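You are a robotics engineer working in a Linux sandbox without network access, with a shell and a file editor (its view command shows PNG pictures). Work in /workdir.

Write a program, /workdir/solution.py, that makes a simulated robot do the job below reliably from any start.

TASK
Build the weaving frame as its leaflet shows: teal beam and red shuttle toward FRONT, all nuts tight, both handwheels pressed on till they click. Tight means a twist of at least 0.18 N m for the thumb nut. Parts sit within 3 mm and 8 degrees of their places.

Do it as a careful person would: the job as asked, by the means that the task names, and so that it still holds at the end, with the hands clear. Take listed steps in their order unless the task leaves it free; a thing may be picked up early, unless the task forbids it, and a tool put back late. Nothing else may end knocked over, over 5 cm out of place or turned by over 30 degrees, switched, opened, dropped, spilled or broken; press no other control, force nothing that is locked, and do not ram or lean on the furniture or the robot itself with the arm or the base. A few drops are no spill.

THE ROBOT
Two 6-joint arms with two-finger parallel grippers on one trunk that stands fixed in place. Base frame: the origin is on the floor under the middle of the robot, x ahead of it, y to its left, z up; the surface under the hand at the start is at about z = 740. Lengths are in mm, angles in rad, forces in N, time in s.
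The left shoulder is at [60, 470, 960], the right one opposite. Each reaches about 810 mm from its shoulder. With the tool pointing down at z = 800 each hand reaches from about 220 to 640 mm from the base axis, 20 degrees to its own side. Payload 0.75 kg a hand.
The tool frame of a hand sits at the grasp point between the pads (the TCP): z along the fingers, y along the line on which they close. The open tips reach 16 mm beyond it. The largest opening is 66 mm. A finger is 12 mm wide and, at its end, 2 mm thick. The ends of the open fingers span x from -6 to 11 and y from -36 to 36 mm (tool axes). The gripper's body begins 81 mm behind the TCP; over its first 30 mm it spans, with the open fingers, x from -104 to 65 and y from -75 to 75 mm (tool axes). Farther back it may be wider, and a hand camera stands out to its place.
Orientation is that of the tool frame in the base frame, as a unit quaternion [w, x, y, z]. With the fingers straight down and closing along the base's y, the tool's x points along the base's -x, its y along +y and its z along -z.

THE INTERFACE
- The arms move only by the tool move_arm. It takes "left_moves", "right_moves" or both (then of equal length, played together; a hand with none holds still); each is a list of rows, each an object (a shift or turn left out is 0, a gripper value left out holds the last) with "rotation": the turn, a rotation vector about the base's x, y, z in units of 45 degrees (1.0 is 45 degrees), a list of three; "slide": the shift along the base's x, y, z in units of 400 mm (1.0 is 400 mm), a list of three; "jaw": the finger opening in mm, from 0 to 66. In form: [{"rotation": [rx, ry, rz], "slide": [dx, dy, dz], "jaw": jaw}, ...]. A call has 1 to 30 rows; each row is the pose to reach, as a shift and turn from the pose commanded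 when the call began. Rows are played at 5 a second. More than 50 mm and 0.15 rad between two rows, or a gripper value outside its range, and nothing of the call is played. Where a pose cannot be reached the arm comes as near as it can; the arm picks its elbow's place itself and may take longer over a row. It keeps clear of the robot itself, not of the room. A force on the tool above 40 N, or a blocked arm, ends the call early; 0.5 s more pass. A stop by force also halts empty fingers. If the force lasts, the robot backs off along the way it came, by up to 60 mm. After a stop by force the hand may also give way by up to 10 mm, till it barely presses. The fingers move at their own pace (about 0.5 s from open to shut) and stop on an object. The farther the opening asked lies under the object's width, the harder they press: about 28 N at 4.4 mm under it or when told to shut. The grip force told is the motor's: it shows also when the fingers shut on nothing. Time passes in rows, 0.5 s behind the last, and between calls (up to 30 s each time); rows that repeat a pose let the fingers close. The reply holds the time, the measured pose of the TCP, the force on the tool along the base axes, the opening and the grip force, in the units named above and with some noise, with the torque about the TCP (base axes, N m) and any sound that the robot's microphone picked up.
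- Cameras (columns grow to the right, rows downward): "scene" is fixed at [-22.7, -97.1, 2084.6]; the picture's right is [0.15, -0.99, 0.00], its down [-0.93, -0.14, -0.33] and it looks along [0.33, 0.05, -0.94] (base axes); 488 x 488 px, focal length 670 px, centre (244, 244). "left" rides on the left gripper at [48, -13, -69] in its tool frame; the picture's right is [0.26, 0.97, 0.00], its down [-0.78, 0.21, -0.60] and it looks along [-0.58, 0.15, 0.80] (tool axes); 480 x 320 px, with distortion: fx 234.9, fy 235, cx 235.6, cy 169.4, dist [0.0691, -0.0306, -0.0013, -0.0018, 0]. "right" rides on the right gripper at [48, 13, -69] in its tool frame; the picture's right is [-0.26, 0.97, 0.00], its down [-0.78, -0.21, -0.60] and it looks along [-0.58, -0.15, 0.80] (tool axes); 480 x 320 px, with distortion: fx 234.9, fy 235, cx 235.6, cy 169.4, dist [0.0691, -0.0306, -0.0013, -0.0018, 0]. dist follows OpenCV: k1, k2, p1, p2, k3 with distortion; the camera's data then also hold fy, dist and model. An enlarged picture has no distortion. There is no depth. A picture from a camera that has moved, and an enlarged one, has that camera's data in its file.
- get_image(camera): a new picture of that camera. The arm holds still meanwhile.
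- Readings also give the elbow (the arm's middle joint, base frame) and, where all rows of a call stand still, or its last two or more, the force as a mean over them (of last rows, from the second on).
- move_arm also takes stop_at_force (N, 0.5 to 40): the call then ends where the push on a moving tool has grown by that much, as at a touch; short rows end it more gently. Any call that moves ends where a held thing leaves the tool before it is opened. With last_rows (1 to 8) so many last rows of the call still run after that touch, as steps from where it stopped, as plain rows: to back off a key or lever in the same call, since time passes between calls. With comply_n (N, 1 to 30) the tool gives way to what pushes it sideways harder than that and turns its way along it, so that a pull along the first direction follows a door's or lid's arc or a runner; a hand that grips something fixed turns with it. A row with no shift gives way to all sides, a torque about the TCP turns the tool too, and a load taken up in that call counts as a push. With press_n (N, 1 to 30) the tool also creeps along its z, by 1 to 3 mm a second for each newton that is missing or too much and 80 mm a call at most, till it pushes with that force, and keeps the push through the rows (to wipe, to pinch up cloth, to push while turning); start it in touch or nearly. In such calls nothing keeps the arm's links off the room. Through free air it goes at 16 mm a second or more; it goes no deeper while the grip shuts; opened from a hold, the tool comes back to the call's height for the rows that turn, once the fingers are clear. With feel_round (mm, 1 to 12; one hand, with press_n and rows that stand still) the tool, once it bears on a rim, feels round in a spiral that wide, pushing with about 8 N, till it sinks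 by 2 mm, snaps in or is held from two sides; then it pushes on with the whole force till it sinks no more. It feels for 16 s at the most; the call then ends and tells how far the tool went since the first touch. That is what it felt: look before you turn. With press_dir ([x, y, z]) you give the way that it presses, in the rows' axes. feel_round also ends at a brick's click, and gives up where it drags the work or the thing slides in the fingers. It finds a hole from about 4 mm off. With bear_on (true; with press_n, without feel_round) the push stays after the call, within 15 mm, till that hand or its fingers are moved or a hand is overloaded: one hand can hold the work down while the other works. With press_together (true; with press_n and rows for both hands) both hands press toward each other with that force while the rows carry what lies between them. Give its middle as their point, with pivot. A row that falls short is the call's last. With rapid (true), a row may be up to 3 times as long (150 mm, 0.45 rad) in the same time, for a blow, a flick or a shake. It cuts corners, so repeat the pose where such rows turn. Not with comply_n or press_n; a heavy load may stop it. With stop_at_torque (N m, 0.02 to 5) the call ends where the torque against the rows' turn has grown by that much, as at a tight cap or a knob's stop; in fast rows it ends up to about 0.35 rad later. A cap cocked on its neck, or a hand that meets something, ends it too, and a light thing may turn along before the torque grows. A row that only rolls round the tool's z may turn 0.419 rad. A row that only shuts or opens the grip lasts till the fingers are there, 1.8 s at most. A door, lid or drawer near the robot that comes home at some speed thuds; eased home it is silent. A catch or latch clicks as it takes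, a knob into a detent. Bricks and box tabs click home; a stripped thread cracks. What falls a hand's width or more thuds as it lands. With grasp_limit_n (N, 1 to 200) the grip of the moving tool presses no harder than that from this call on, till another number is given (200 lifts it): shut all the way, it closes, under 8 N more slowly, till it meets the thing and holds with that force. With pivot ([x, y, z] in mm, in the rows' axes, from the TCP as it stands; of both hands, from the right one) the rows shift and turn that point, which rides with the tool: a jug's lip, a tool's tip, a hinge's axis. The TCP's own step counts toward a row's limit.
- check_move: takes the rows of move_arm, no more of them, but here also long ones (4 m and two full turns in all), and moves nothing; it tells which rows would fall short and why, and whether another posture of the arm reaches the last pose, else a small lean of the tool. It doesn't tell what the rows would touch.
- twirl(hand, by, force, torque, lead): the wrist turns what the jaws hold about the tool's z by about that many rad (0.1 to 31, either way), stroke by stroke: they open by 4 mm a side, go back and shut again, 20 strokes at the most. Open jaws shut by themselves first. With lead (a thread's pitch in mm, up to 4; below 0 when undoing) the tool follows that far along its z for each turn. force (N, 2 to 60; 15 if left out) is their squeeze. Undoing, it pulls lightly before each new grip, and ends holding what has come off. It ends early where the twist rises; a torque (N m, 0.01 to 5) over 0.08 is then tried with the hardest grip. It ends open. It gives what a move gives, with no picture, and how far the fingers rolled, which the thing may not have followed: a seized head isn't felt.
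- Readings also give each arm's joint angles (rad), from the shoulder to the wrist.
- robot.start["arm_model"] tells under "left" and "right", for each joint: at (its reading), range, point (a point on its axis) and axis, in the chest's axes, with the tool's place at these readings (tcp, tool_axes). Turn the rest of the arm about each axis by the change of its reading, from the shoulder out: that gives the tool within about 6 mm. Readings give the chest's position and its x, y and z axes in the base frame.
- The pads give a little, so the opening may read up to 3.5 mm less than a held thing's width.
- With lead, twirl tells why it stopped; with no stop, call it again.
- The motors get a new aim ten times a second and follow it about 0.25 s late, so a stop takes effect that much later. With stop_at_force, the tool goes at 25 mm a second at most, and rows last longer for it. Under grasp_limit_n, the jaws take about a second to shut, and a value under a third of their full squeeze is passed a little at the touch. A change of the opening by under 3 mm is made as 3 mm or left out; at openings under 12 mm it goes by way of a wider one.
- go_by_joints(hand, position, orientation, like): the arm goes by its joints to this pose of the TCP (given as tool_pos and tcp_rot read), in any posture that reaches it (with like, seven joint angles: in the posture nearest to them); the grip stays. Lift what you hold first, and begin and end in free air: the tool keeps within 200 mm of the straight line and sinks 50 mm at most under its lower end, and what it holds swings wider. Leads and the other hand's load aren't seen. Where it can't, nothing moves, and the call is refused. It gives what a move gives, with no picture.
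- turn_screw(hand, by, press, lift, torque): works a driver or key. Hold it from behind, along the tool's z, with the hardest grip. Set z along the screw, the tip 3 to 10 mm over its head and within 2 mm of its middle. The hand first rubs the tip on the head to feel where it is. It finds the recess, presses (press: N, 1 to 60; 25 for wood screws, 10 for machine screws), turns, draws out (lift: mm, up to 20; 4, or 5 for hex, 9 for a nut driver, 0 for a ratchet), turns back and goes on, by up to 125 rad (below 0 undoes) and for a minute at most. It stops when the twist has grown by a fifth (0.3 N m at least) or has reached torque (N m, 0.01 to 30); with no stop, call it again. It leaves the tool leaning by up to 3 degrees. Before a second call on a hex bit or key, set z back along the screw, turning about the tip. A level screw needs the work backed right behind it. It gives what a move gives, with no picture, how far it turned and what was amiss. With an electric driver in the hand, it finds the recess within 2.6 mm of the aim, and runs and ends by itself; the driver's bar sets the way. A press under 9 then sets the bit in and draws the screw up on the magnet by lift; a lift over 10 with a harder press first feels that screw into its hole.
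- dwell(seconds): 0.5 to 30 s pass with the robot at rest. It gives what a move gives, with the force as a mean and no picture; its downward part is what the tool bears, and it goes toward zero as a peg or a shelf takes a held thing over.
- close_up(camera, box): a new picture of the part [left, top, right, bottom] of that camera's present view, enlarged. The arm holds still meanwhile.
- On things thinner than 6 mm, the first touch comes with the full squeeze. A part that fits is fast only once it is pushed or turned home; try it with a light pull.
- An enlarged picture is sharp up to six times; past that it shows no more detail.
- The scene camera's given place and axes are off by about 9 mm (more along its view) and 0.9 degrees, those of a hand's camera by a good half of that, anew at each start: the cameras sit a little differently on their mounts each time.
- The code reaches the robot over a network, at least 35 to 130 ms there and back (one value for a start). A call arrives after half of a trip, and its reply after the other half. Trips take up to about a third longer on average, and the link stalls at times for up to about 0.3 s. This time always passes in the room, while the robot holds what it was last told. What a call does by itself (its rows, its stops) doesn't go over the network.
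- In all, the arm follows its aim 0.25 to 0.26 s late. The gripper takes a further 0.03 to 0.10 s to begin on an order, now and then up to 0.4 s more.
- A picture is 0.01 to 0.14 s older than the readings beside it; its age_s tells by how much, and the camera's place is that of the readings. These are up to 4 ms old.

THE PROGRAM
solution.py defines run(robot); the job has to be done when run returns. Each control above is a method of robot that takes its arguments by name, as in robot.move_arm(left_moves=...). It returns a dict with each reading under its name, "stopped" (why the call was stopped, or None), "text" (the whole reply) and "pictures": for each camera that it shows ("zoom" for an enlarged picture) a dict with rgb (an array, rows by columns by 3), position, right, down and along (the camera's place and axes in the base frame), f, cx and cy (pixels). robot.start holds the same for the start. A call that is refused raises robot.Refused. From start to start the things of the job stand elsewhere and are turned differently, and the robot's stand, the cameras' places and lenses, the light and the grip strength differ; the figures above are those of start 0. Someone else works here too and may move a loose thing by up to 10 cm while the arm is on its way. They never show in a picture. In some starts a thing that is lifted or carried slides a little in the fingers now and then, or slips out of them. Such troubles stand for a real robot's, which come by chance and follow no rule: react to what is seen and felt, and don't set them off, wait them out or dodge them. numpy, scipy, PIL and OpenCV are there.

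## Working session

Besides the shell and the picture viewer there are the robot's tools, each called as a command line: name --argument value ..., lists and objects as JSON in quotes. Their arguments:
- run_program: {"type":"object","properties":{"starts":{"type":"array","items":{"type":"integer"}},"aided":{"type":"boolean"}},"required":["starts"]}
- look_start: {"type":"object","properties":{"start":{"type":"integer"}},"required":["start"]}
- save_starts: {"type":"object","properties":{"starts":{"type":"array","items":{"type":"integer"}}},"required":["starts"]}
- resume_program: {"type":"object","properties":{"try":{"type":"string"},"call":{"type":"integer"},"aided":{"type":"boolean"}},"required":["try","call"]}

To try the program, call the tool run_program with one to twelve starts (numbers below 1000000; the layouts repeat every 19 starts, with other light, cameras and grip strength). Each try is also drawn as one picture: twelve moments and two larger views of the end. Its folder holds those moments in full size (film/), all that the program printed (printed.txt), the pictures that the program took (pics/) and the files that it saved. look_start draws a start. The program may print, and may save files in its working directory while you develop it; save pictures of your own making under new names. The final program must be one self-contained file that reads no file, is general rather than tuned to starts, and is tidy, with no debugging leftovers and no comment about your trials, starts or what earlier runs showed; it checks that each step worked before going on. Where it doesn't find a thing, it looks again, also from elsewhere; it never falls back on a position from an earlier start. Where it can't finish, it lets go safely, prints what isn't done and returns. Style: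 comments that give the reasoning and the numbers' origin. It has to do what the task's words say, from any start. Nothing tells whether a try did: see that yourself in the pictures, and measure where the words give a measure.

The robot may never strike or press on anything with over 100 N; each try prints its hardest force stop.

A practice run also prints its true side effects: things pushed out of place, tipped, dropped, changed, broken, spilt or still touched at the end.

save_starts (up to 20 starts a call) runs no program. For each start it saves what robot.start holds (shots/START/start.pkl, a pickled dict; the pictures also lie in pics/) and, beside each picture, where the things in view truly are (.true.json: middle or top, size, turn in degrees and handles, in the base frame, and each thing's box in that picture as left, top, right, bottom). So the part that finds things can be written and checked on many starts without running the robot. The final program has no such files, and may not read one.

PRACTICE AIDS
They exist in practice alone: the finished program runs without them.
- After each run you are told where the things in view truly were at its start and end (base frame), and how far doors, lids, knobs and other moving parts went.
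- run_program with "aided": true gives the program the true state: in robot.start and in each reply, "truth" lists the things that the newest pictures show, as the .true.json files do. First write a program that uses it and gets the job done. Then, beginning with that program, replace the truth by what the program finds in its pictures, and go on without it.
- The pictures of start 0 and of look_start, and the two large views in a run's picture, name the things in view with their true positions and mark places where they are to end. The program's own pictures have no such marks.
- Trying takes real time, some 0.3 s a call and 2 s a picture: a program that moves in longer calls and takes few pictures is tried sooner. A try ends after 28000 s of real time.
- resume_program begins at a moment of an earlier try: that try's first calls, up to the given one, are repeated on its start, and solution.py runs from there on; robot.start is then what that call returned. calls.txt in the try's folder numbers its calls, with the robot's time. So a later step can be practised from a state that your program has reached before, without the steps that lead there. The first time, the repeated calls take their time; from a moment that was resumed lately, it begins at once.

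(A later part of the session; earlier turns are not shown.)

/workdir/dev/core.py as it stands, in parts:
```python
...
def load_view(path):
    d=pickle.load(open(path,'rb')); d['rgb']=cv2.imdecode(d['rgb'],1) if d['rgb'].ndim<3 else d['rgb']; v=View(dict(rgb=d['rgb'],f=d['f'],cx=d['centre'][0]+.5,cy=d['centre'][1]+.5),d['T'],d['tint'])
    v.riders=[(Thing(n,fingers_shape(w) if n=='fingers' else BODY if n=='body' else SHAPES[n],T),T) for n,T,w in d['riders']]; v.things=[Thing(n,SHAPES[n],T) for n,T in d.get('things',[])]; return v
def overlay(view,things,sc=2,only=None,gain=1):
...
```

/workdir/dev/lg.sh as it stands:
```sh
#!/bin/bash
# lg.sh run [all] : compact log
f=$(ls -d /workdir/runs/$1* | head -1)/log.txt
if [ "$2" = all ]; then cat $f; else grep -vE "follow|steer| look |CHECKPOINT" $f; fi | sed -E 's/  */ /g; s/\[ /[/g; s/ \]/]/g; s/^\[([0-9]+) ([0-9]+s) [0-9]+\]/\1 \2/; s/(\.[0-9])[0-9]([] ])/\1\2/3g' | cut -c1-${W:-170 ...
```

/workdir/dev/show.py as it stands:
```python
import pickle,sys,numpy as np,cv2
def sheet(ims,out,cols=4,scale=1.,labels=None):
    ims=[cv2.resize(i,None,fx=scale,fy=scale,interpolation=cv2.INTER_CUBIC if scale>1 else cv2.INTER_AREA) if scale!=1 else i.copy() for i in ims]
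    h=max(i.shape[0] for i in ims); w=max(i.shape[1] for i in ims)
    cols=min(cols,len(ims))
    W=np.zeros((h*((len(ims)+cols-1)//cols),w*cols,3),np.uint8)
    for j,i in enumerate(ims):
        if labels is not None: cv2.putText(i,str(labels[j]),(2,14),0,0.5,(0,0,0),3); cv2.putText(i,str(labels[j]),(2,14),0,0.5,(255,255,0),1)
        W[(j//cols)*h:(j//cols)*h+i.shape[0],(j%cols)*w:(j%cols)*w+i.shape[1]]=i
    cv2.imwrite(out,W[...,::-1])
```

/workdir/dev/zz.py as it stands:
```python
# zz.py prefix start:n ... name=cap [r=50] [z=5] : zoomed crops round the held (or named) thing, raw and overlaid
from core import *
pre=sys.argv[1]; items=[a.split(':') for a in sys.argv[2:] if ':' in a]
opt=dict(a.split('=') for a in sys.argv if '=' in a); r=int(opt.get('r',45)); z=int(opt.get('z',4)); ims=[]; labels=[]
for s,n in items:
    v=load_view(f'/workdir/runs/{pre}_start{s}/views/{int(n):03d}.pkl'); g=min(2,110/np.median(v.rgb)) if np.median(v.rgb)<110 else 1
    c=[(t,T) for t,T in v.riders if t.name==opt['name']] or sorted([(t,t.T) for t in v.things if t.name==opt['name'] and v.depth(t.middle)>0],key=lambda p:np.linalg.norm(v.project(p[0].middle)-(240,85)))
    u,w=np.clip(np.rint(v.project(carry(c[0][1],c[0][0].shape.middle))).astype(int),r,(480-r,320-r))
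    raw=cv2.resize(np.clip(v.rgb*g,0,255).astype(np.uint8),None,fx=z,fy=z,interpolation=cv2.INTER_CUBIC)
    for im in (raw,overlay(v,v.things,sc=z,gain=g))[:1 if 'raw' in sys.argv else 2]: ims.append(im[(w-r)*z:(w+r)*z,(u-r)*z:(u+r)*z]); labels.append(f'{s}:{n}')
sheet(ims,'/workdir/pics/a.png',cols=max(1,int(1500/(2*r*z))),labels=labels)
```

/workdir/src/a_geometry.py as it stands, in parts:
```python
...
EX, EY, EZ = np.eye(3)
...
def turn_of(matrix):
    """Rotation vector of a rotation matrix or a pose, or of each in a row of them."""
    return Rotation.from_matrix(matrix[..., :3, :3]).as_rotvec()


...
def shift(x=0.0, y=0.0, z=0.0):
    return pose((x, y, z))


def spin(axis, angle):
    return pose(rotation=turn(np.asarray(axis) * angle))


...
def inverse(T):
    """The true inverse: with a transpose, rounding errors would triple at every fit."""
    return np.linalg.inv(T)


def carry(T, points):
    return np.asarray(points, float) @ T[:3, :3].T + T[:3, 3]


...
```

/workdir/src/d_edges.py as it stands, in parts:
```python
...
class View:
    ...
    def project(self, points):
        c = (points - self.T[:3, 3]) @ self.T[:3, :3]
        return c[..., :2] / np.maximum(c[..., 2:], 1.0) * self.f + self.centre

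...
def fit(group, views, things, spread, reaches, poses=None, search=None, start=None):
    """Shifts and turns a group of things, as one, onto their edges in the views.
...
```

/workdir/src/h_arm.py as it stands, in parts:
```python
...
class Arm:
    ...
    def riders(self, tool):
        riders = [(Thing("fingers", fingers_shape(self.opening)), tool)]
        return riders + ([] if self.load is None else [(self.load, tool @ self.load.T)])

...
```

View /workdir/pics/a.png

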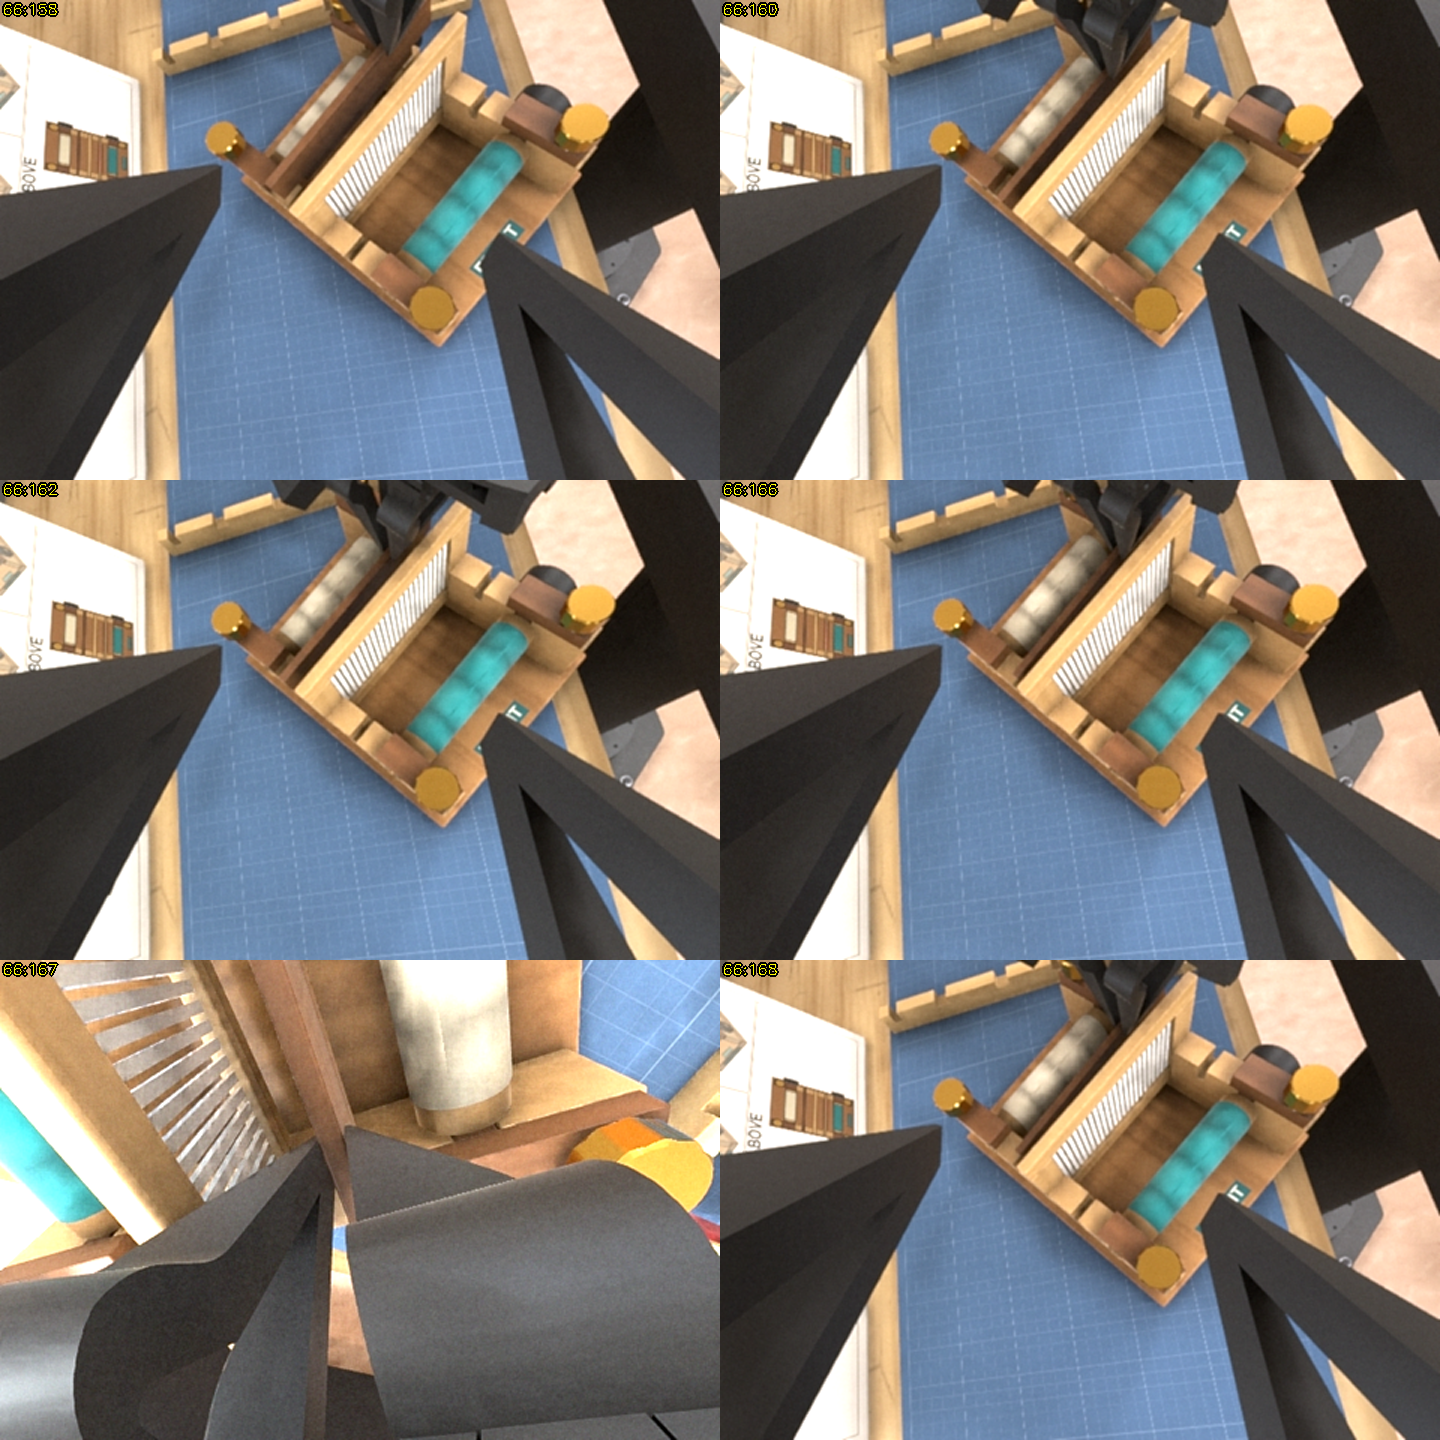

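```bash
cd /workdir/dev; cat > t82.py <<'E'
from core import *
for run,ns in (('66',(157,159,161,163,165,167)),('74',(190,192,194,196,198))):
  for n in ns:
    v=load_view(f'/workdir/runs/057_start{run}/views/{n:03d}.pkl')
    if n==ns[0]:
        tool=v.riders[0][1]; t,T=v.riders[1]; inh=inverse(tool)@T
    tool=v.riders[0][1]; t=v.riders[1][0]; T=tool@inh; t.T=T
    res=[]
    for roll in (-.1,-.05,0,.05,.1):
        P=T@shift(z=18)@spin(EY,roll)@shift(z=-18)
        sp=np.zeros((6,6)); A=T[:3,:3]; sp[:3,:3]=A@np.diag([.3,1.5,1.])**2@A.T; sp[3:,3:]=A@np.diag([.03,.002,.01])**2@A.T
        p,_,m=fit([t],[v],v.things,sp,(3.,1.5,1.),[P]); res.append(f'{m:.2f}({1e3*turn_of(inverse(P)@p[0])[0]:.0f})')
    print(run,n,*res)
E
python t82.py; python zz.py 057 66:157 66:159 66:161 66:163 74:190 74:192 74:194 74:198 "name=shed stick" r=90 z=2 raw
```

```text
66 157 0.48(11) 0.48(7) 0.91(2) 0.36(4) 0.31(2)
66 159 0.21(7) 0.30(4) 0.46(18) 0.36(2) 0.76(-7)
66 161 0.21(1) 0.22(3) 0.27(0) 0.33(2) 0.74(-6)
66 163 0.15(2) 0.17(3) 0.29(-6) 0.31(8) 0.71(-6)
66 165 0.36(11) 0.39(9) 0.40(6) 0.42(12) 0.22(10)
66 167 0.40(10) 0.40(8) 0.47(6) 0.51(22) 0.24(8)
74 190 0.52(-13) 0.53(-11) 0.73(-14) 0.75(7) 0.61(-9)
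74 192 0.29(-2) 0.37(-8) 0.37(-4) 0.35(9) 0.62(-3)
74 194 0.32(-2) 0.37(0) 0.42(-4) 0.42(9) 0.71(-2)
74 196 0.35(-4) 0.37(-2) 0.35(-5) 0.46(4) 0.70(-7)
74 198 0.53(-10) 0.53(-8) 0.85(-6) 0.34(-6) 0.60(-6)
```

View /workdir/pics/a.png

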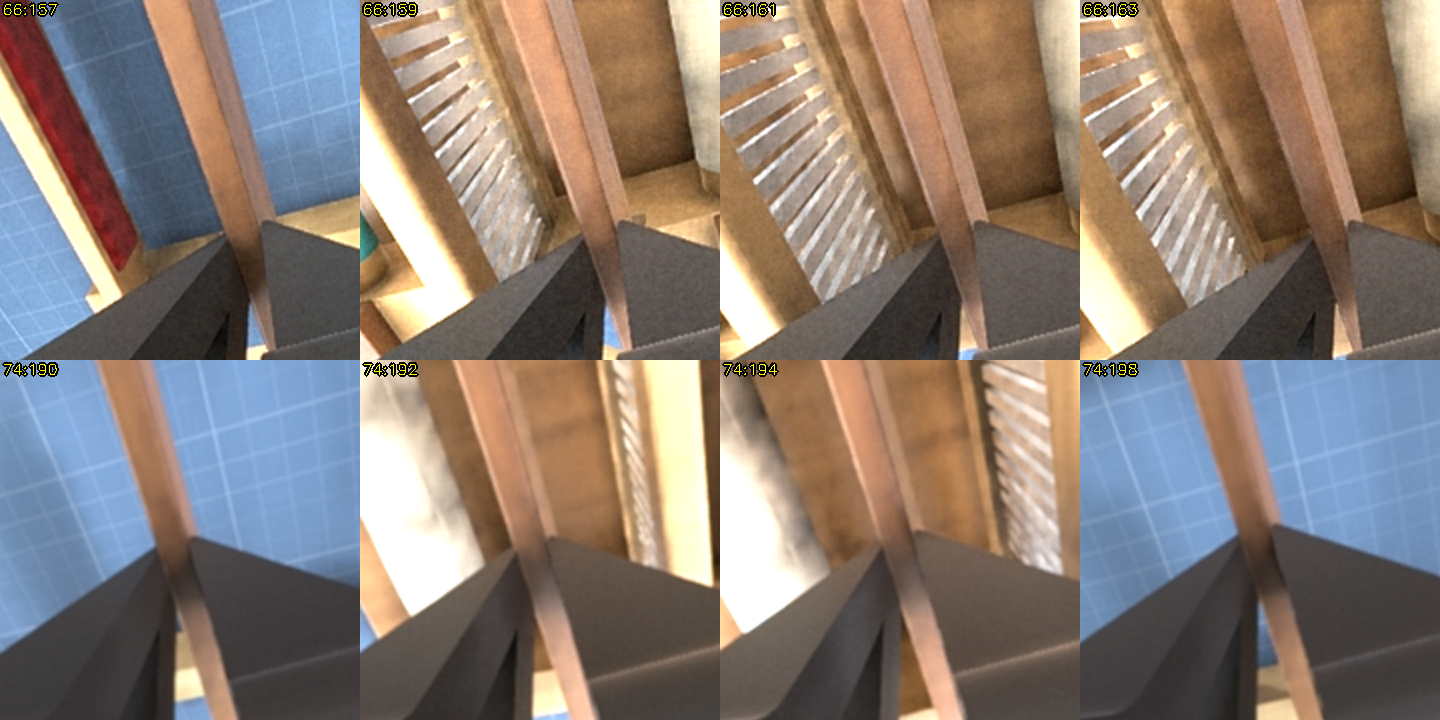

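```bash
cd /workdir/dev; W=120 ./lg.sh 057_start63 | sed -n '/MOVE shuttle/,/MOVE shed/p' | grep -v "measure base" | head -32; sed -n '/MOVE shuttle/,/MOVE shed/p' ../runs/057_start63/log.txt | grep look | awk '{print $1,$4,$6}' | head -24 | tr '\n' ';'; echo; sed -n '/MOVE shuttle/,/MOVE shed/p' ../runs/057_start61/log.txt | grep look | awk '{print $1,$4,$6}' | head -24 | tr '\n' ';'
```

```text
1189 1832s MOVE shuttle right 3.37 to [-30. 0.] lean [0. -0.26 -0.9]
1192 1847s lagging [5.92 0.1 1.67 -6.8 -7.4 0.0] [0.7 -0.6 2.2 -0. 1.5 0.7]
1195 1853s measure shuttle 1 tries 0 0.86 [1.19 -0.8 0.0 2.3 -9.7 11.6]
1195 1853s odd 0.0
1199 1857s reached [-0.28 -0.03 -0.3]
1200 1858s gripped 9.7 6
1202 1860s measure shuttle 1 tries 0 0.86 [1.43 1.6 1.8 51.2 -18.5 -3.1]
1205 1876s watch 24 [3.25]
1208 1882s measure shuttle 1 tries 0 0.86 [0.39 -1.4 -1.4 -27.9 46.6 3.2]
1208 1882s peck 0 height 33.16 True [1.92 2.0 -33.1 21.6 -50.9 -4.2]
1223 1897s lowered 14.5 of 15.5 owed 6.0 [-0.43 -0.33 -14.5 0.3 8.0 0.2] [-0.4 0.2 0.5]
1225 1897s measure shuttle 1 tries 0 0.82 [-0.35 -1.2 -0.3 -22.3 22.8 6.5]
1225 1897s peck 1 height 12.43 False [0.91 -0.2 -12.4 -8.8 -15.5 -2.7]
1229 1901s lowered 7.97 of 7.5 owed 1.52 [1.1 0.6 -7.9 0.1 -21.5 -0.5] [-2.5 -5.5 1.5]
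1231 1901s measure shuttle 1 tries 0 0.84 [-0.54 -0.8 -0.4 -6.6 28.5 3.7]
1231 1901s peck 2 height 6.16 False [3.24 0.5 -6.1 -18.4 -49.5 0.7]
1238 1908s lowered 6.75 of 0.0 owed 8.57 [-1.4 -1.1 -6.7 -19.1 -54.3 0.0] [1.5 0.1 10.1]
1239 1913s rubbed [1.4] [0.23 0.11 -0.1] [0.9 -0.9 0. 0.0] [-1.0 -1.1 7.6]
1240 1919s rubbed [2.8] [1.45 -0.23 -0.4] [1.9 -1.9 0. -0.] [2.1 2.4 3.8]
1241 1924s rubbed [4.2] [1.5 -0.98 -1.32] [2.9 -2.9 0. -0.0] [1.7 3.3 -0.7]
1244 1926s measure shuttle 1 tries 0 0.84 [-0.41 -0.5 1.4 4.2 12.1 31.7]
1244 1926s peck 3 height 6.25 True [3.18 0.2 -6.2 -26.8 -64.5 2.5]
1252 1935s lowered 15.58 of 15.5 owed 0.53 [0.1 -0.3 -15.5 -1.7 -1.5 -0.0] [-0.4 -2.3 2.5]
1254 1935s measure shuttle 1 tries 0 0.81 [-0.65 -1.0 0.2 -18.0 24.3 26.4]
1254 1935s peck 4 height 13.86 False [2.34 -0.4 -13.8 17.7 -27.1 3.9]
1262 1943s lowered 7.3 of 7.5 owed 5.07 [0.17 -0.0 -7.3 22.2 -36.0 -2.2] [-0.5 -3.7 5.1]
1264 1943s measure shuttle 1 tries 0 0.83 [-0.61 -0.8 -0.3 -10.7 24.5 17.8]
1264 1943s peck 5 height 5.48 False [4.05 0.0 -5.4 13.0 -59.8 4.8]
1266 1945s lowered 7.25 of 0.0 owed 4.97 [-0.9 -0.1 -7.2 15.7 -58.4 0.6] [-3.7 -9.6 7.6]
1267 1951s rubbed [1.4] [0.74 -0.64 -0.1] [0.9 -0.9 0. 0.0] [-0.1 -2.3 4.]
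1268 1956s rubbed [2.8] [1.82 -1.04 -0.6] [1.9 -1.9 0. -0.] [2.5 3.6 1.4]
1269 1962s rubbed [4.2] [0.89 -1.26 -0.4] [2.9 -2.9 0. -0.0] [1.5 3.2 -1.6]
[1195 #168 right;[1202 #169 right;[1207 #170 left;[1208 #171 right;[1224 #172 left;[1225 #173 right;[1230 #174 left;[1231 #175 right;[1243 #176 left;[1244 #177 right;[1253 #178 left;[1254 #179 right;[1263 #180 left;[1264 #181 right;[1271 #182 left;[1272 #183 right;[1299 #184 left;[1300 #185 right;[1338 #186 left;
[999 #154 right;[1006 #155 right;[1009 #156 left;[1010 #157 right;[1023 #158 left;[1024 #159 right;[1035 #160 left;[1036 #161 right;[1044 #162 left;[1045 #163 right;[1054 #164 left;[1055 #165 right;[1086 #166 left;
```

```bash
cd /workdir/dev; python zz.py 057 63:169 63:170 63:174 63:175 63:176 61:162 name=shuttle r=120 z=2 raw
```

```text
(no output)
```

View /workdir/pics/a.png

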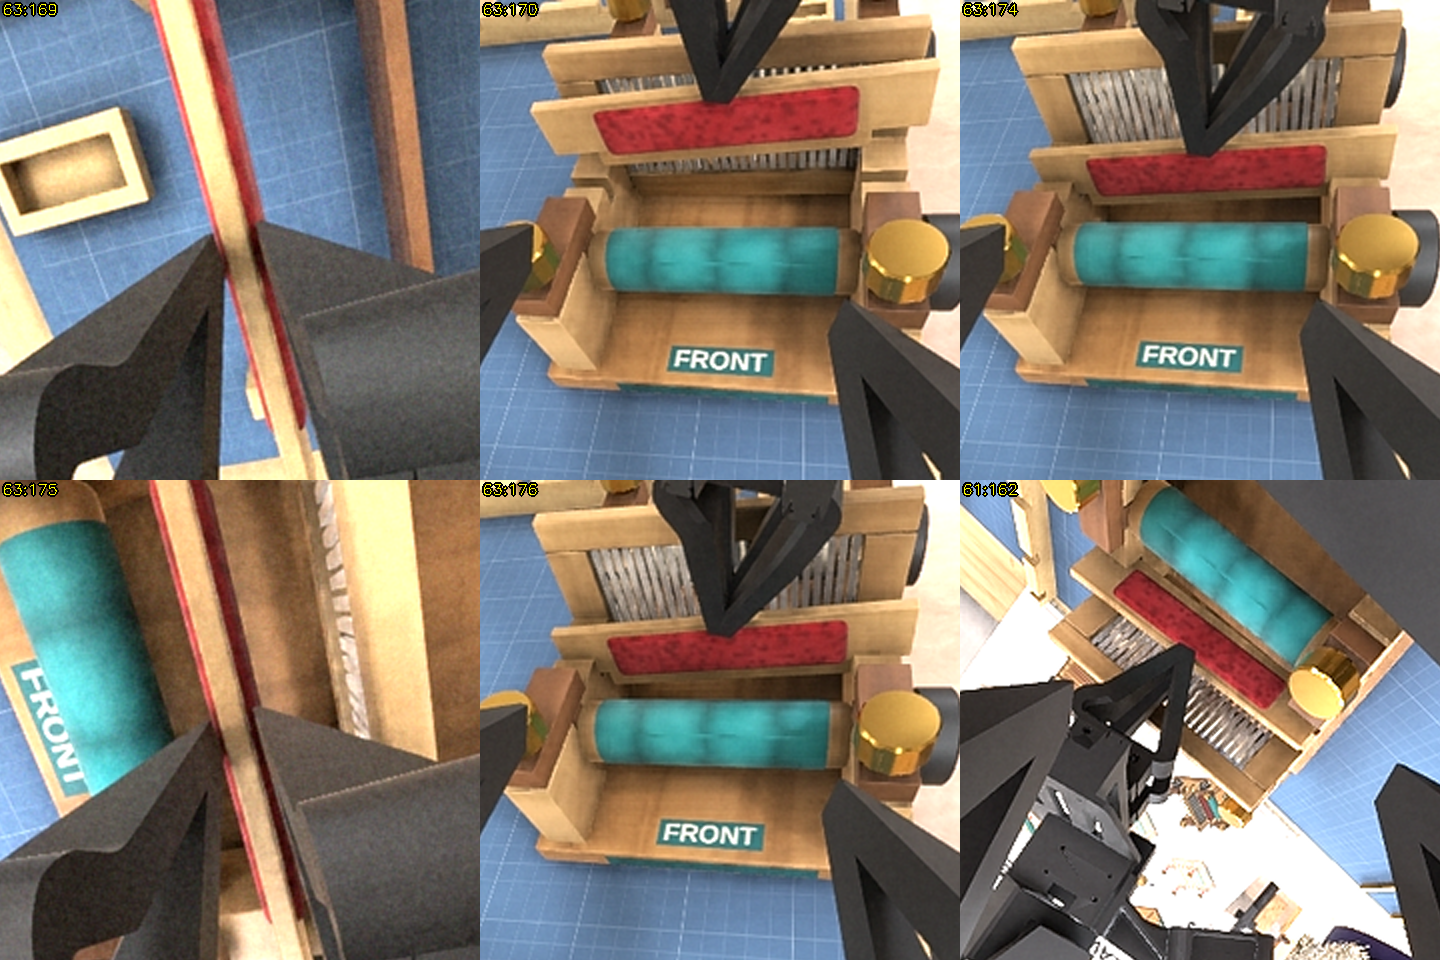

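```bash
cd /workdir/dev; cat ../src/l_fastening.py | sed -n 1,125p; W=150 ./lg.sh 057_start67 | grep -n -B16 -A22 -m1 "does not come tight" | grep -v "measure base" | cut -d- -f2-
```

```text
# ======================================================================================
# Tightening the nuts and pressing the wheels on.
# ======================================================================================

STROKE = 2.7  # the last joint rolls so far to either side
PITCH = 1.0  # a nut was seen to sink 0.86 mm in a stroke of 5.4 rad
# N m beyond the joints' friction: a third over the 0.18 asked for. The fingers slip over the
# nut's flats at about 0.45, which bounds the twist.
TIGHT = 0.24
# Where a hand can hold the frame down against a push on the rear wheel, in the base's frame,
# and at what cost; from the far side's top there is less leverage against tipping.
HOLD_DOWN = [((30, 15, BOARD), 0.0), ((30, 35, BOARD), 0.1), ((15.5, STUD_Y, SIDE_TOP), 0.5)]
LEANING = np.array([spin(EZ, azimuth * DEG) @ spin(EY, lean * DEG) @ spin(EZ, roll * DEG) @ DOWN
                    for lean in (0, 15, 30, 45, 55) for roll in range(0, 360, 30)
                    for azimuth in range(0, 360, 20 if lean else 360)])
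HOLD = 24.0  # N; with the push that it takes up, it stays well under the robot's stop at 40
TIPS = PINCH + 3 * EZ
SHUT_HAND = np.r_[BODY_SKIN, finger_points(0)]


def touches(arm, spots, way, within, heights, alone=True):
    """The cheapest pose with the shut fingertips 8 mm short of one of these (point, cost)
    spots, pointing within so many degrees of the way to press. Returns cost and pose."""
    turns = LEANING[LEANING[:, :3, 2] @ way > np.cos(within * DEG)] @ pose(-TIPS)
    tools = np.concatenate([pose(point - 8 * way) @ turns for point, _ in spots])
    cost = strain(arm, tools) + np.repeat([price for _, price in spots], len(turns))
    able = np.isfinite(cost)
    able[able] = heights.clear(tools[able], SHUT_HAND, 3.5) & heights.clear(tools[able], BODY_SKIN, 12.0)
    if not alone:
        # The other hand has yet to come 25 mm nearer.
        apart = np.minimum(*[arm.off_other(backed_off(tools[able], off), SHUT_HAND) for off in (0, HOVER)])
        apart = np.minimum(apart, arm.off_other_arm(arm.model.joints(tools[able])) - 75)
        cost[able] += np.where(apart > 35, np.clip(1 - apart / 80, 0, 1), np.inf)
    cost[~able] = np.inf
    return cost.min(), tools[cost.argmin()]


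def clicked(arm):
    """Whether the last thing heard was a wheel going home, not one coming off."""
    return arm.heard[-1:] in (["snap"], ["click"])


class Fastening(Handling):
    def stroke(self, arm):
        """Turns the nut that is between the fingers. Returns whether the twist ended it."""
        at = inverse(NUT_TWIRL)[:3, 3]
        aims, start = [], arm.q
        for angle in np.linspace(0, STROKE - arm.rolled, int((STROKE - arm.rolled) / 0.14) + 2)[1:]:
            # The nut is 3 mm off the last joint's axis; the wrist leans to make up for that.
            q = start - arm.side * angle * np.eye(6)[5]
            tools = arm.model.tool(np.r_[[start, q], q + 1e-5 * np.eye(6)[3:5]])
            spots = (tools @ pose(at))[:, :2, 3]
            q[3:5] += np.linalg.solve((spots[2:] - spots[1]).T / 1e-5, spots[0] - spots[1])
            aims.append(arm.aim + q - start)
        return "torque" in (arm.play(aims, stop_at_torque=TIGHT)["stopped"] or "")

    def start_nut(self, arm, seat):
        """The first stroke, with the nut still in the hand."""
        nut = arm.load
        if arm.tool[2, 2] < -np.cos(4 * DEG):
            self.stroke(arm)
        self.release(arm, 40)
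        self.put_in(nut, seat)

    def tighten(self, seat):
        """Runs a nut down its stud, stroke by stroke, and tightens it."""
        nut = seat.part
        tools = nut.T @ GRASPS["nut"].twins @ NUT_TWIRL
        arm = min(self.arms, key=lambda arm: np.linalg.norm(arm.tool[:3, 3] - tools[0, :3, 3])
                  + 1e3 * (arm.reaches(tools).max() < 0))
        if np.linalg.norm(arm.tool[:3, 3] - tools[0, :3, 3]) > 12:
            tool = tools[strain(arm, tools).argmin()]
            self.travel(arm, arm.model.joints(backed_off(tool, HOVER)), 40)
            self.measure_frame(arm.look())
            self.reach_for(arm, nut, inverse(nut.T) @ tool)
        for _ in range(16):
            arm.roll(-STROKE - arm.rolled)
            height = self.nut_height(arm, seat)
            goal = twin_like("nut", nut.T, arm.tool @ inverse(NUT_TWIRL)) @ NUT_TWIRL
            if size_of(gap(arm.tool, goal))[1] > 2.5:
                arm.line(shift(z=1.5) @ goal, pace=8)
            for _ in range(5):
                miss = carry(goal, PINCH) - carry(arm.tool, PINCH)
                if np.linalg.norm(miss * (1, 1, 0.5)) < 1:
                    break
                arm.steer(goal, PINCH, rise=miss[2] > 2)
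            arm.grip(0)
            if abs(arm.opening - 25) > 3:
                raise Trouble(f"the fingers shut to {arm.opening} mm on the nut", nut)
            tight = self.stroke(arm)
            log('  stroke', height, arm.rolled, tight, arm.torque[2], arm.force, arm.opening)  #DEV
            arm.grip(40)
            nut.T = shift(z=-np.clip(height, 0, PITCH * STROKE / np.pi)) @ nut.T
            if tight and self.nut_height(arm, seat) < 1.5:
                nut.T, seat.done = self.base.T @ seat.T, True
                return self.let_go(arm, 40)
        raise Trouble("a nut does not come tight", nut)

    def nut_height(self, arm, seat):
        """Measures how far a nut stands above its seat."""
        view, nut = arm.look(), seat.part
        self.measure_frame(view)
        shows = self.measure([nut], [view], doubt_of(1, 1.5, 0.3, 0.3), 4)
        off = (inverse(self.base.T @ seat.T) @ nut.T)[:3, 3]
        if not shows or np.linalg.norm(off[:2]) > 5:
            raise Trouble("a nut is not on its stud", nut)
        nut.T = pose(nut.T[:3, 3])
        return off[2]

    def hold_spots(self, seat):
        return [(carry(self.base.T, np.array(point) * (np.sign(seat.T[0, 3]), 1, 1)), cost)
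                for point, cost in HOLD_DOWN]

    def hindrance(self, arm, seat):
        """What a seat costs an arm beyond its own reach: its failures with the frame standing
        as it does, and for a wheel the room before the stub and the other hand's help."""
        failures = sum(balk[:2] == (arm, seat) and apart(self.base.shape, balk[2], self.base.T) < 15
                       for balk in self.balks)
        cost = 0.7 * failures if failures < 3 else np.inf
        if seat.name != "wheel":
            return cost
        heights = self.heights([part for part in self.loose if part.name == "wheel" and self.at_seat(part, seat)])
        if not heights.clear(np.array([self.base.T @ shift(y=-APPROACH) @ seat.T]), SKINS["wheel"], 3.5)[0]:
            return np.inf
1059 1598s >> 'stopped in row 3 (right hand): the torque grew by the amount asked; the commanded pose is now the measured one' stopped in row 3 (right
1059 1598s stroke 3.9 -2.56 True -0.2 [-1.28 -2.1 -0.8] 24.9
1061 1599s measure nut 1 tries 0 0.79 [0.07 -0.3 0.8 0.1 0.3 -0.]
1063 1600s measure nut 1 tries 1 0.74 [0.12 0.2 0.1 -0.1 0.0 0.]
1067 1604s >> 'stopped in row 3 (right hand): the torque grew by the amount asked; the commanded pose is now the measured one' stopped in row 3 (right
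1067 1604s stroke 4.03 -2.56 True -0.1 [0.7 0.4 1.2] 24.6
1069 1605s measure nut 1 tries 0 0.79 [-0.05 -0.2 0.7 0.2 0.3 0.]
1071 1606s measure nut 1 tries 0 0.76 [0.07 0.3 0.1 -0.3 0.2 0.]
1074 1610s >> 'stopped in row 3 (right hand): the torque grew by the amount asked; the commanded pose is now the measured one' stopped in row 3 (right
1074 1610s stroke 4.08 -2.55 True -0.1 [-0.8 -0.7 0.3] 24.9
1076 1611s measure nut 1 tries 0 0.8 [-0.12 -0.3 0.68 0.2 0.2 0.]
555:1076 1611s TROUBLE a nut does not come tight 
1082 1618s frame 0.92 [0.73 0.2 0.4 -1.2 2.2 0.5]
1084 1621s measure nut 1 tries 0 0.87 [-1.52 0.1 0.2 -6.6 3.9 -0.]
1091 1632s reached [0.9 1.25 2.05]
1095 1636s reached [-0.34 -0.02 -0.1]
1097 1638s measure nut 1 tries 1 0.74 [0.68 -0.2 -0.8 0.1 0.5 -0.0]
1101 1642s >> 'stopped in row 3 (right hand): the torque grew by the amount asked; the commanded pose is now the measured one' stopped in row 3 (right
1101 1642s stroke 3.31 -2.57 True -0.2 [-0.3 0. -0.9] 24.9
1103 1643s measure nut 1 tries 0 0.79 [0.35 -0.0 0.7 0.2 0.6 0.]
1105 1644s measure nut 1 tries 1 0.74 [0.25 0.4 0.4 -0.2 0.4 0.]
1106 1646s lagging [1.36 1.64 4.6 7.4 -11.3 -5.0] [0.7 0.7 1.2 -0.0 1.2 -2.7]
1110 1651s >> 'stopped in row 3 (right hand): the torque grew by the amount asked; the commanded pose is now the measured one' stopped in row 3 (right
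1110 1651s stroke 3.63 -2.58 True -0.2 [0.9 1.0 0.3] 24.9
1112 1652s measure nut 1 tries 0 0.8 [-0.12 -0.36 0.9 0.1 0.2 0.]
1114 1653s measure nut 1 tries 0 0.8 [-0.14 0.15 -0.0 -0.1 0.1 0.]
1121 1660s >> 'stopped in row 3 (right hand): the torque grew by the amount asked; the commanded pose is now the measured one' stopped in row 3 (right
```

```bash
cd /workdir/dev; W=130 ./lg.sh 057_start67 | sed -n '/MOVE cap/,/does not come tight/p' | grep -E "MOVE|stroke|SEATED|TROUBLE|peck|lowered" | cut -c1-110 | tail -62 | head -52;  grep -E "^\[(108[0-9]|106[0-3]) " ../runs/057_start67/log.txt | grep look | awk '{print $1,$4,$6}' | tr '\n' ';'
```

```text
585 836s MOVE cap left 9.08 to [29.61 228.1 6.] lean [0. -0.7 -0.7]
601 869s lowered 0.85 of 0.5 owed 1.04 [-0.8 0.5 -0.8 6.5 3.0 -2.] [-1.0 0.7 1.5]
604 872s MOVE cap left 4.47 to [95. -70.] lean [-0.5 0. -0.87]
618 899s peck 0 height 31.37 True [2.76 -2.7 -31.3 -0.4 5.1 0.7]
633 912s lowered 14.99 of 16.5 owed 3.77 [-0.1 0.0 -14.9 -13.1 -10.3 -6.0] [-2.7 4.8 1.6]
634 912s peck 1 height 14.7 False [-1.47 0.27 -14.7 -8.1 2.0 -9.5]
648 924s lowered 0.43 of 0.0 owed 5.46 [0.8 0.6 -0.4 -24.2 28.1 -1.4] [-5.7 7.6 4.5]
651 927s SEATED? cap True 1.71 [0.58 -0.0 -0.2 8.4 -6.4 -24.5]
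651 927s MOVE nut left 2.39 to [-95. -70.] lean [0. 0. -1.]
664 950s peck 0 height 26.17 False [-1. -1.52 -26.1 -0.5 2.2 0.]
672 957s lowered 5.22 of 6.5 owed 2.38 [0.2 0.1 -5.2 -6.3 3.3 1.1] [-1.4 2.6 3.1]
673 957s peck 1 height 5.23 False [-0.41 -0.5 -5.2 -5.2 2.9 0.0]
686 986s stroke 4.28 2.68 False 0.0 [-1.1 -0.1 -0.6] 24.9
694 1003s stroke 3.16 2.69 False 0.0 [-0.3 -0.6 6.6] 24.6
704 1021s stroke 2.33 2.69 False 0.1 [1.2 -0.9 -4.2] 24.6
713 1039s stroke 1.5 2.68 False 0.08 [-0.3 1.0 3.8] 25.2
722 1056s stroke 0.81 2.68 False 0.0 [-1.9 2.8 3.6] 25.2
729 1072s stroke -0.2 2.68 False 0.12 [0.5 -1.6 4.2] 24.6
736 1082s stroke -1.02 -2.07 True -0.3 [-0.0 1.6 0.5] 24.6
740 1086s MOVE nut left 2.39 to [-95. 70.] lean [0. 0. -1.]
751 1099s peck 0 height 24.78 False [0.92 -2.5 -24.7 -9.1 -0.7 -0.]
760 1106s lowered 6.98 of 6.5 owed 4.06 [-0.1 -0.2 -6.9 -1.8 1.8 0.6] [-0.9 1.5 7.8]
761 1106s peck 1 height 7.22 False [-0.29 0.2 -7.2 -0.7 1.5 0.0]
774 1135s stroke 3.84 2.68 False 0.0 [-0.7 -2.5 -5.7] 24.9
782 1152s stroke 2.89 2.69 False 0.0 [-0.5 0.7 3.6] 24.6
793 1171s stroke 2.28 2.69 False 0.0 [-1.1 1.3 4.1] 24.6
801 1187s stroke 1.54 2.69 False 0.0 [-1.4 0.4 -0.0] 24.9
809 1204s stroke 0.74 2.68 False 0.0 [0.4 -1.6 4.8] 24.9
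817 1221s stroke -0.17 2.68 False 0.1 [-1.2 0.1 1.4] 24.6
824 1231s stroke -0.69 -2.15 True -0.3 [-0.3 0.9 -0.3] 24.6
828 1235s MOVE nut right 2.67 to [95. -70.] lean [0. 0. -1.]
841 1259s peck 0 height 26.97 True [5.86 -0.8 -26.9 -1.6 13.1 0.0]
849 1267s lowered 6.55 of 6.5 owed 0.62 [-0.2 0.7 -6.5 11.7 -11.4 0.4] [-1.1 -1.6 1.7]
850 1267s peck 1 height 6.42 False [0.49 0.0 -6.4 11.3 -10.4 -0.0]
861 1293s stroke 6.23 2.68 False 0.0 [-1.0 -2.5 3.1] 24.6
870 1311s stroke 4.98 2.68 False 0.0 [-0.1 -3.4 -0.2] 24.9
880 1329s stroke 4.2 2.68 False 0.14 [-2.3 -3.9 2.4] 25.2
888 1346s stroke 3.24 2.68 False 0.1 [0.2 -1.8 1.7] 24.9
897 1364s stroke 2.22 2.68 False 0.1 [-1.9 -3.0 2.0] 24.6
905 1380s stroke 1.35 2.68 False 0.1 [-2.2 -3.3 4.0] 24.6
912 1391s stroke 0.49 -1.88 True -0.2 [-1.0 -0.8 -1.6] 24.6
917 1397s MOVE nut right 2.92 to [95. 70.] lean [0. 0. -1.]
929 1420s peck 0 height 26.23 False [2.25 0.6 -26.2 0.7 3.3 0.0]
940 1429s lowered 5.9 of 6.5 owed 2.86 [-1.11 -0.1 -5.9 7.2 -4.3 1.3] [-1.6 -0.3 1.1]
941 1429s peck 1 height 6.07 False [-0.56 -0.4 -6.0 5.7 -4.9 -0.0]
954 1458s stroke 7.55 2.69 False 0.0 [-1. -0.5 0.9] 24.9
963 1475s stroke 7.66 2.69 False 0.0 [-1.3 -1.1 0.0] 24.6
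973 1494s stroke 7.11 2.69 False 0.0 [0.4 0.8 3.] 24.9
984 1513s stroke 6.33 2.69 False 0.1 [-1.6 -0.6 -0.3] 25.2
992 1529s stroke 5.55 2.69 False 0.0 [-0.7 -0.5 -0.3] 24.9
998 1544s stroke 4.98 2.68 False 0.0 [-2.4 -0.6 -0.] 24.6
1005 1554s stroke 4.04 -2.26 True -0.3 [-0.9 -0.4 1.] 24.6
[1061 #158 right;[1063 #159 right;[1082 #163 right;[1084 #164 right;[1086 #165 right;
```

```bash
cd /workdir/dev; cat > zp.py <<'E'
# zp.py prefix start:n ... at=x,y,z (base frame) : crops round a point of the frame
from core import *
pre=sys.argv[1]; items=[a.split(':') for a in sys.argv[2:] if ':' in a]
opt=dict(a.split('=') for a in sys.argv if '=' in a); r=int(opt.get('r',45)); z=int(opt.get('z',4)); ims=[]; labels=[]
for s,n in items:
    v=load_view(f'/workdir/runs/{pre}_start{s}/views/{int(n):03d}.pkl'); g=min(2,110/np.median(v.rgb)) if np.median(v.rgb)<110 else 1
    base=[t for t in v.things if t.name=='base'][0]
    u,w=np.clip(np.rint(v.project(carry(base.T,eval(opt['at'])))).astype(int),r,(480-r,320-r))
    raw=cv2.resize(np.clip(v.rgb*g,0,255).astype(np.uint8),None,fx=z,fy=z,interpolation=cv2.INTER_CUBIC)
    for im in (raw,overlay(v,v.things,sc=z,gain=g))[:1 if 'raw' in sys.argv else 2]: ims.append(im[(w-r)*z:(w+r)*z,(u-r)*z:(u+r)*z]); labels.append(f'{s}:{n}')
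sheet(ims,'/workdir/pics/a.png',cols=max(1,int(1500/(2*r*z))),labels=labels)
E
grep -E "MOVE cap|SEATED. cap|#(5[3-9]|6[0-9]|7[0-3]|8[0-9]|9[0-6]) " ../runs/057_start67/log.txt | awk '{if($4=="MOVE")printf "\n%s %s %s %s:",$5,$9,$10,$11; else printf " %s",$4}'; python zp.py 057 67:163 67:164 67:165 67:158 at=85,70,75 r=60 z=3
```

```text
cap [95. 70.] lean: #53 #54 #55 #56 #57 #58 #59 #60 #61 #62 #63 SEATED?
cap [-95. 70.] lean: #64 #65 #66 #67 #68 SEATED?
cap [-95. -70.] lean: #69 #70 #71 #72 #73 SEATED?
cap [ 64.94 237.61: #80 #81 #82 #83
cap [-107.46 316.25 10.: #84 #85 #86 #87
cap [ 29.61 228.16: #88 #89 #90 #91
cap [ 95. -70.]: #92 #93 #94 #95 #96 SEATED?
```

View /workdir/pics/a.png

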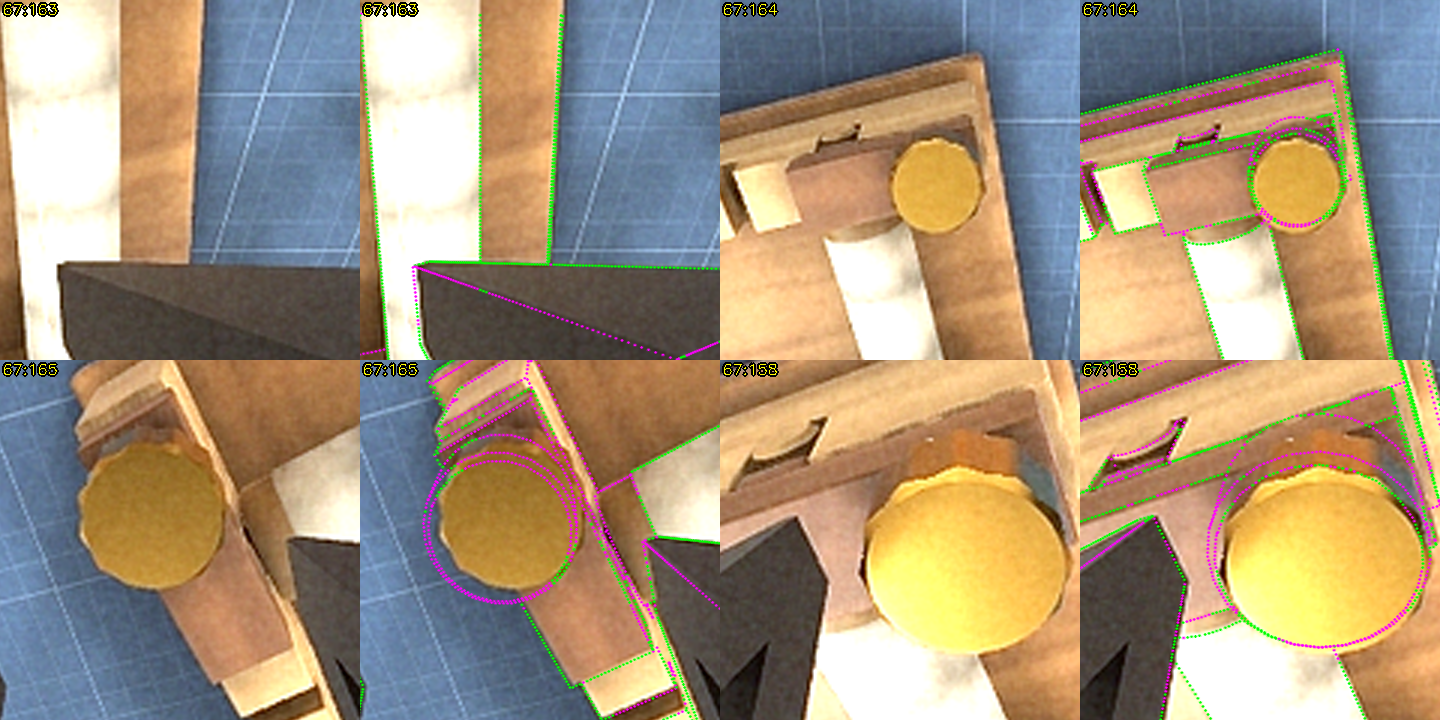

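```bash
cd /workdir; ls runs/057_start67/film; python -c "
import cv2
im=cv2.imread('runs/057_start67/film.png'); print(im.shape); cv2.imwrite('pics/a.png',im[im.shape[0]//2:])"
```

```text
00_0s.png
01_92s.png
02_147s.png
03_298s.png
04_568s.png
05_860s.png
06_1061s.png
07_1456s.png
08_1985s.png
09_2570s.png
10_2849s.png
11_3280s.png
(1000, 1280, 3)
```

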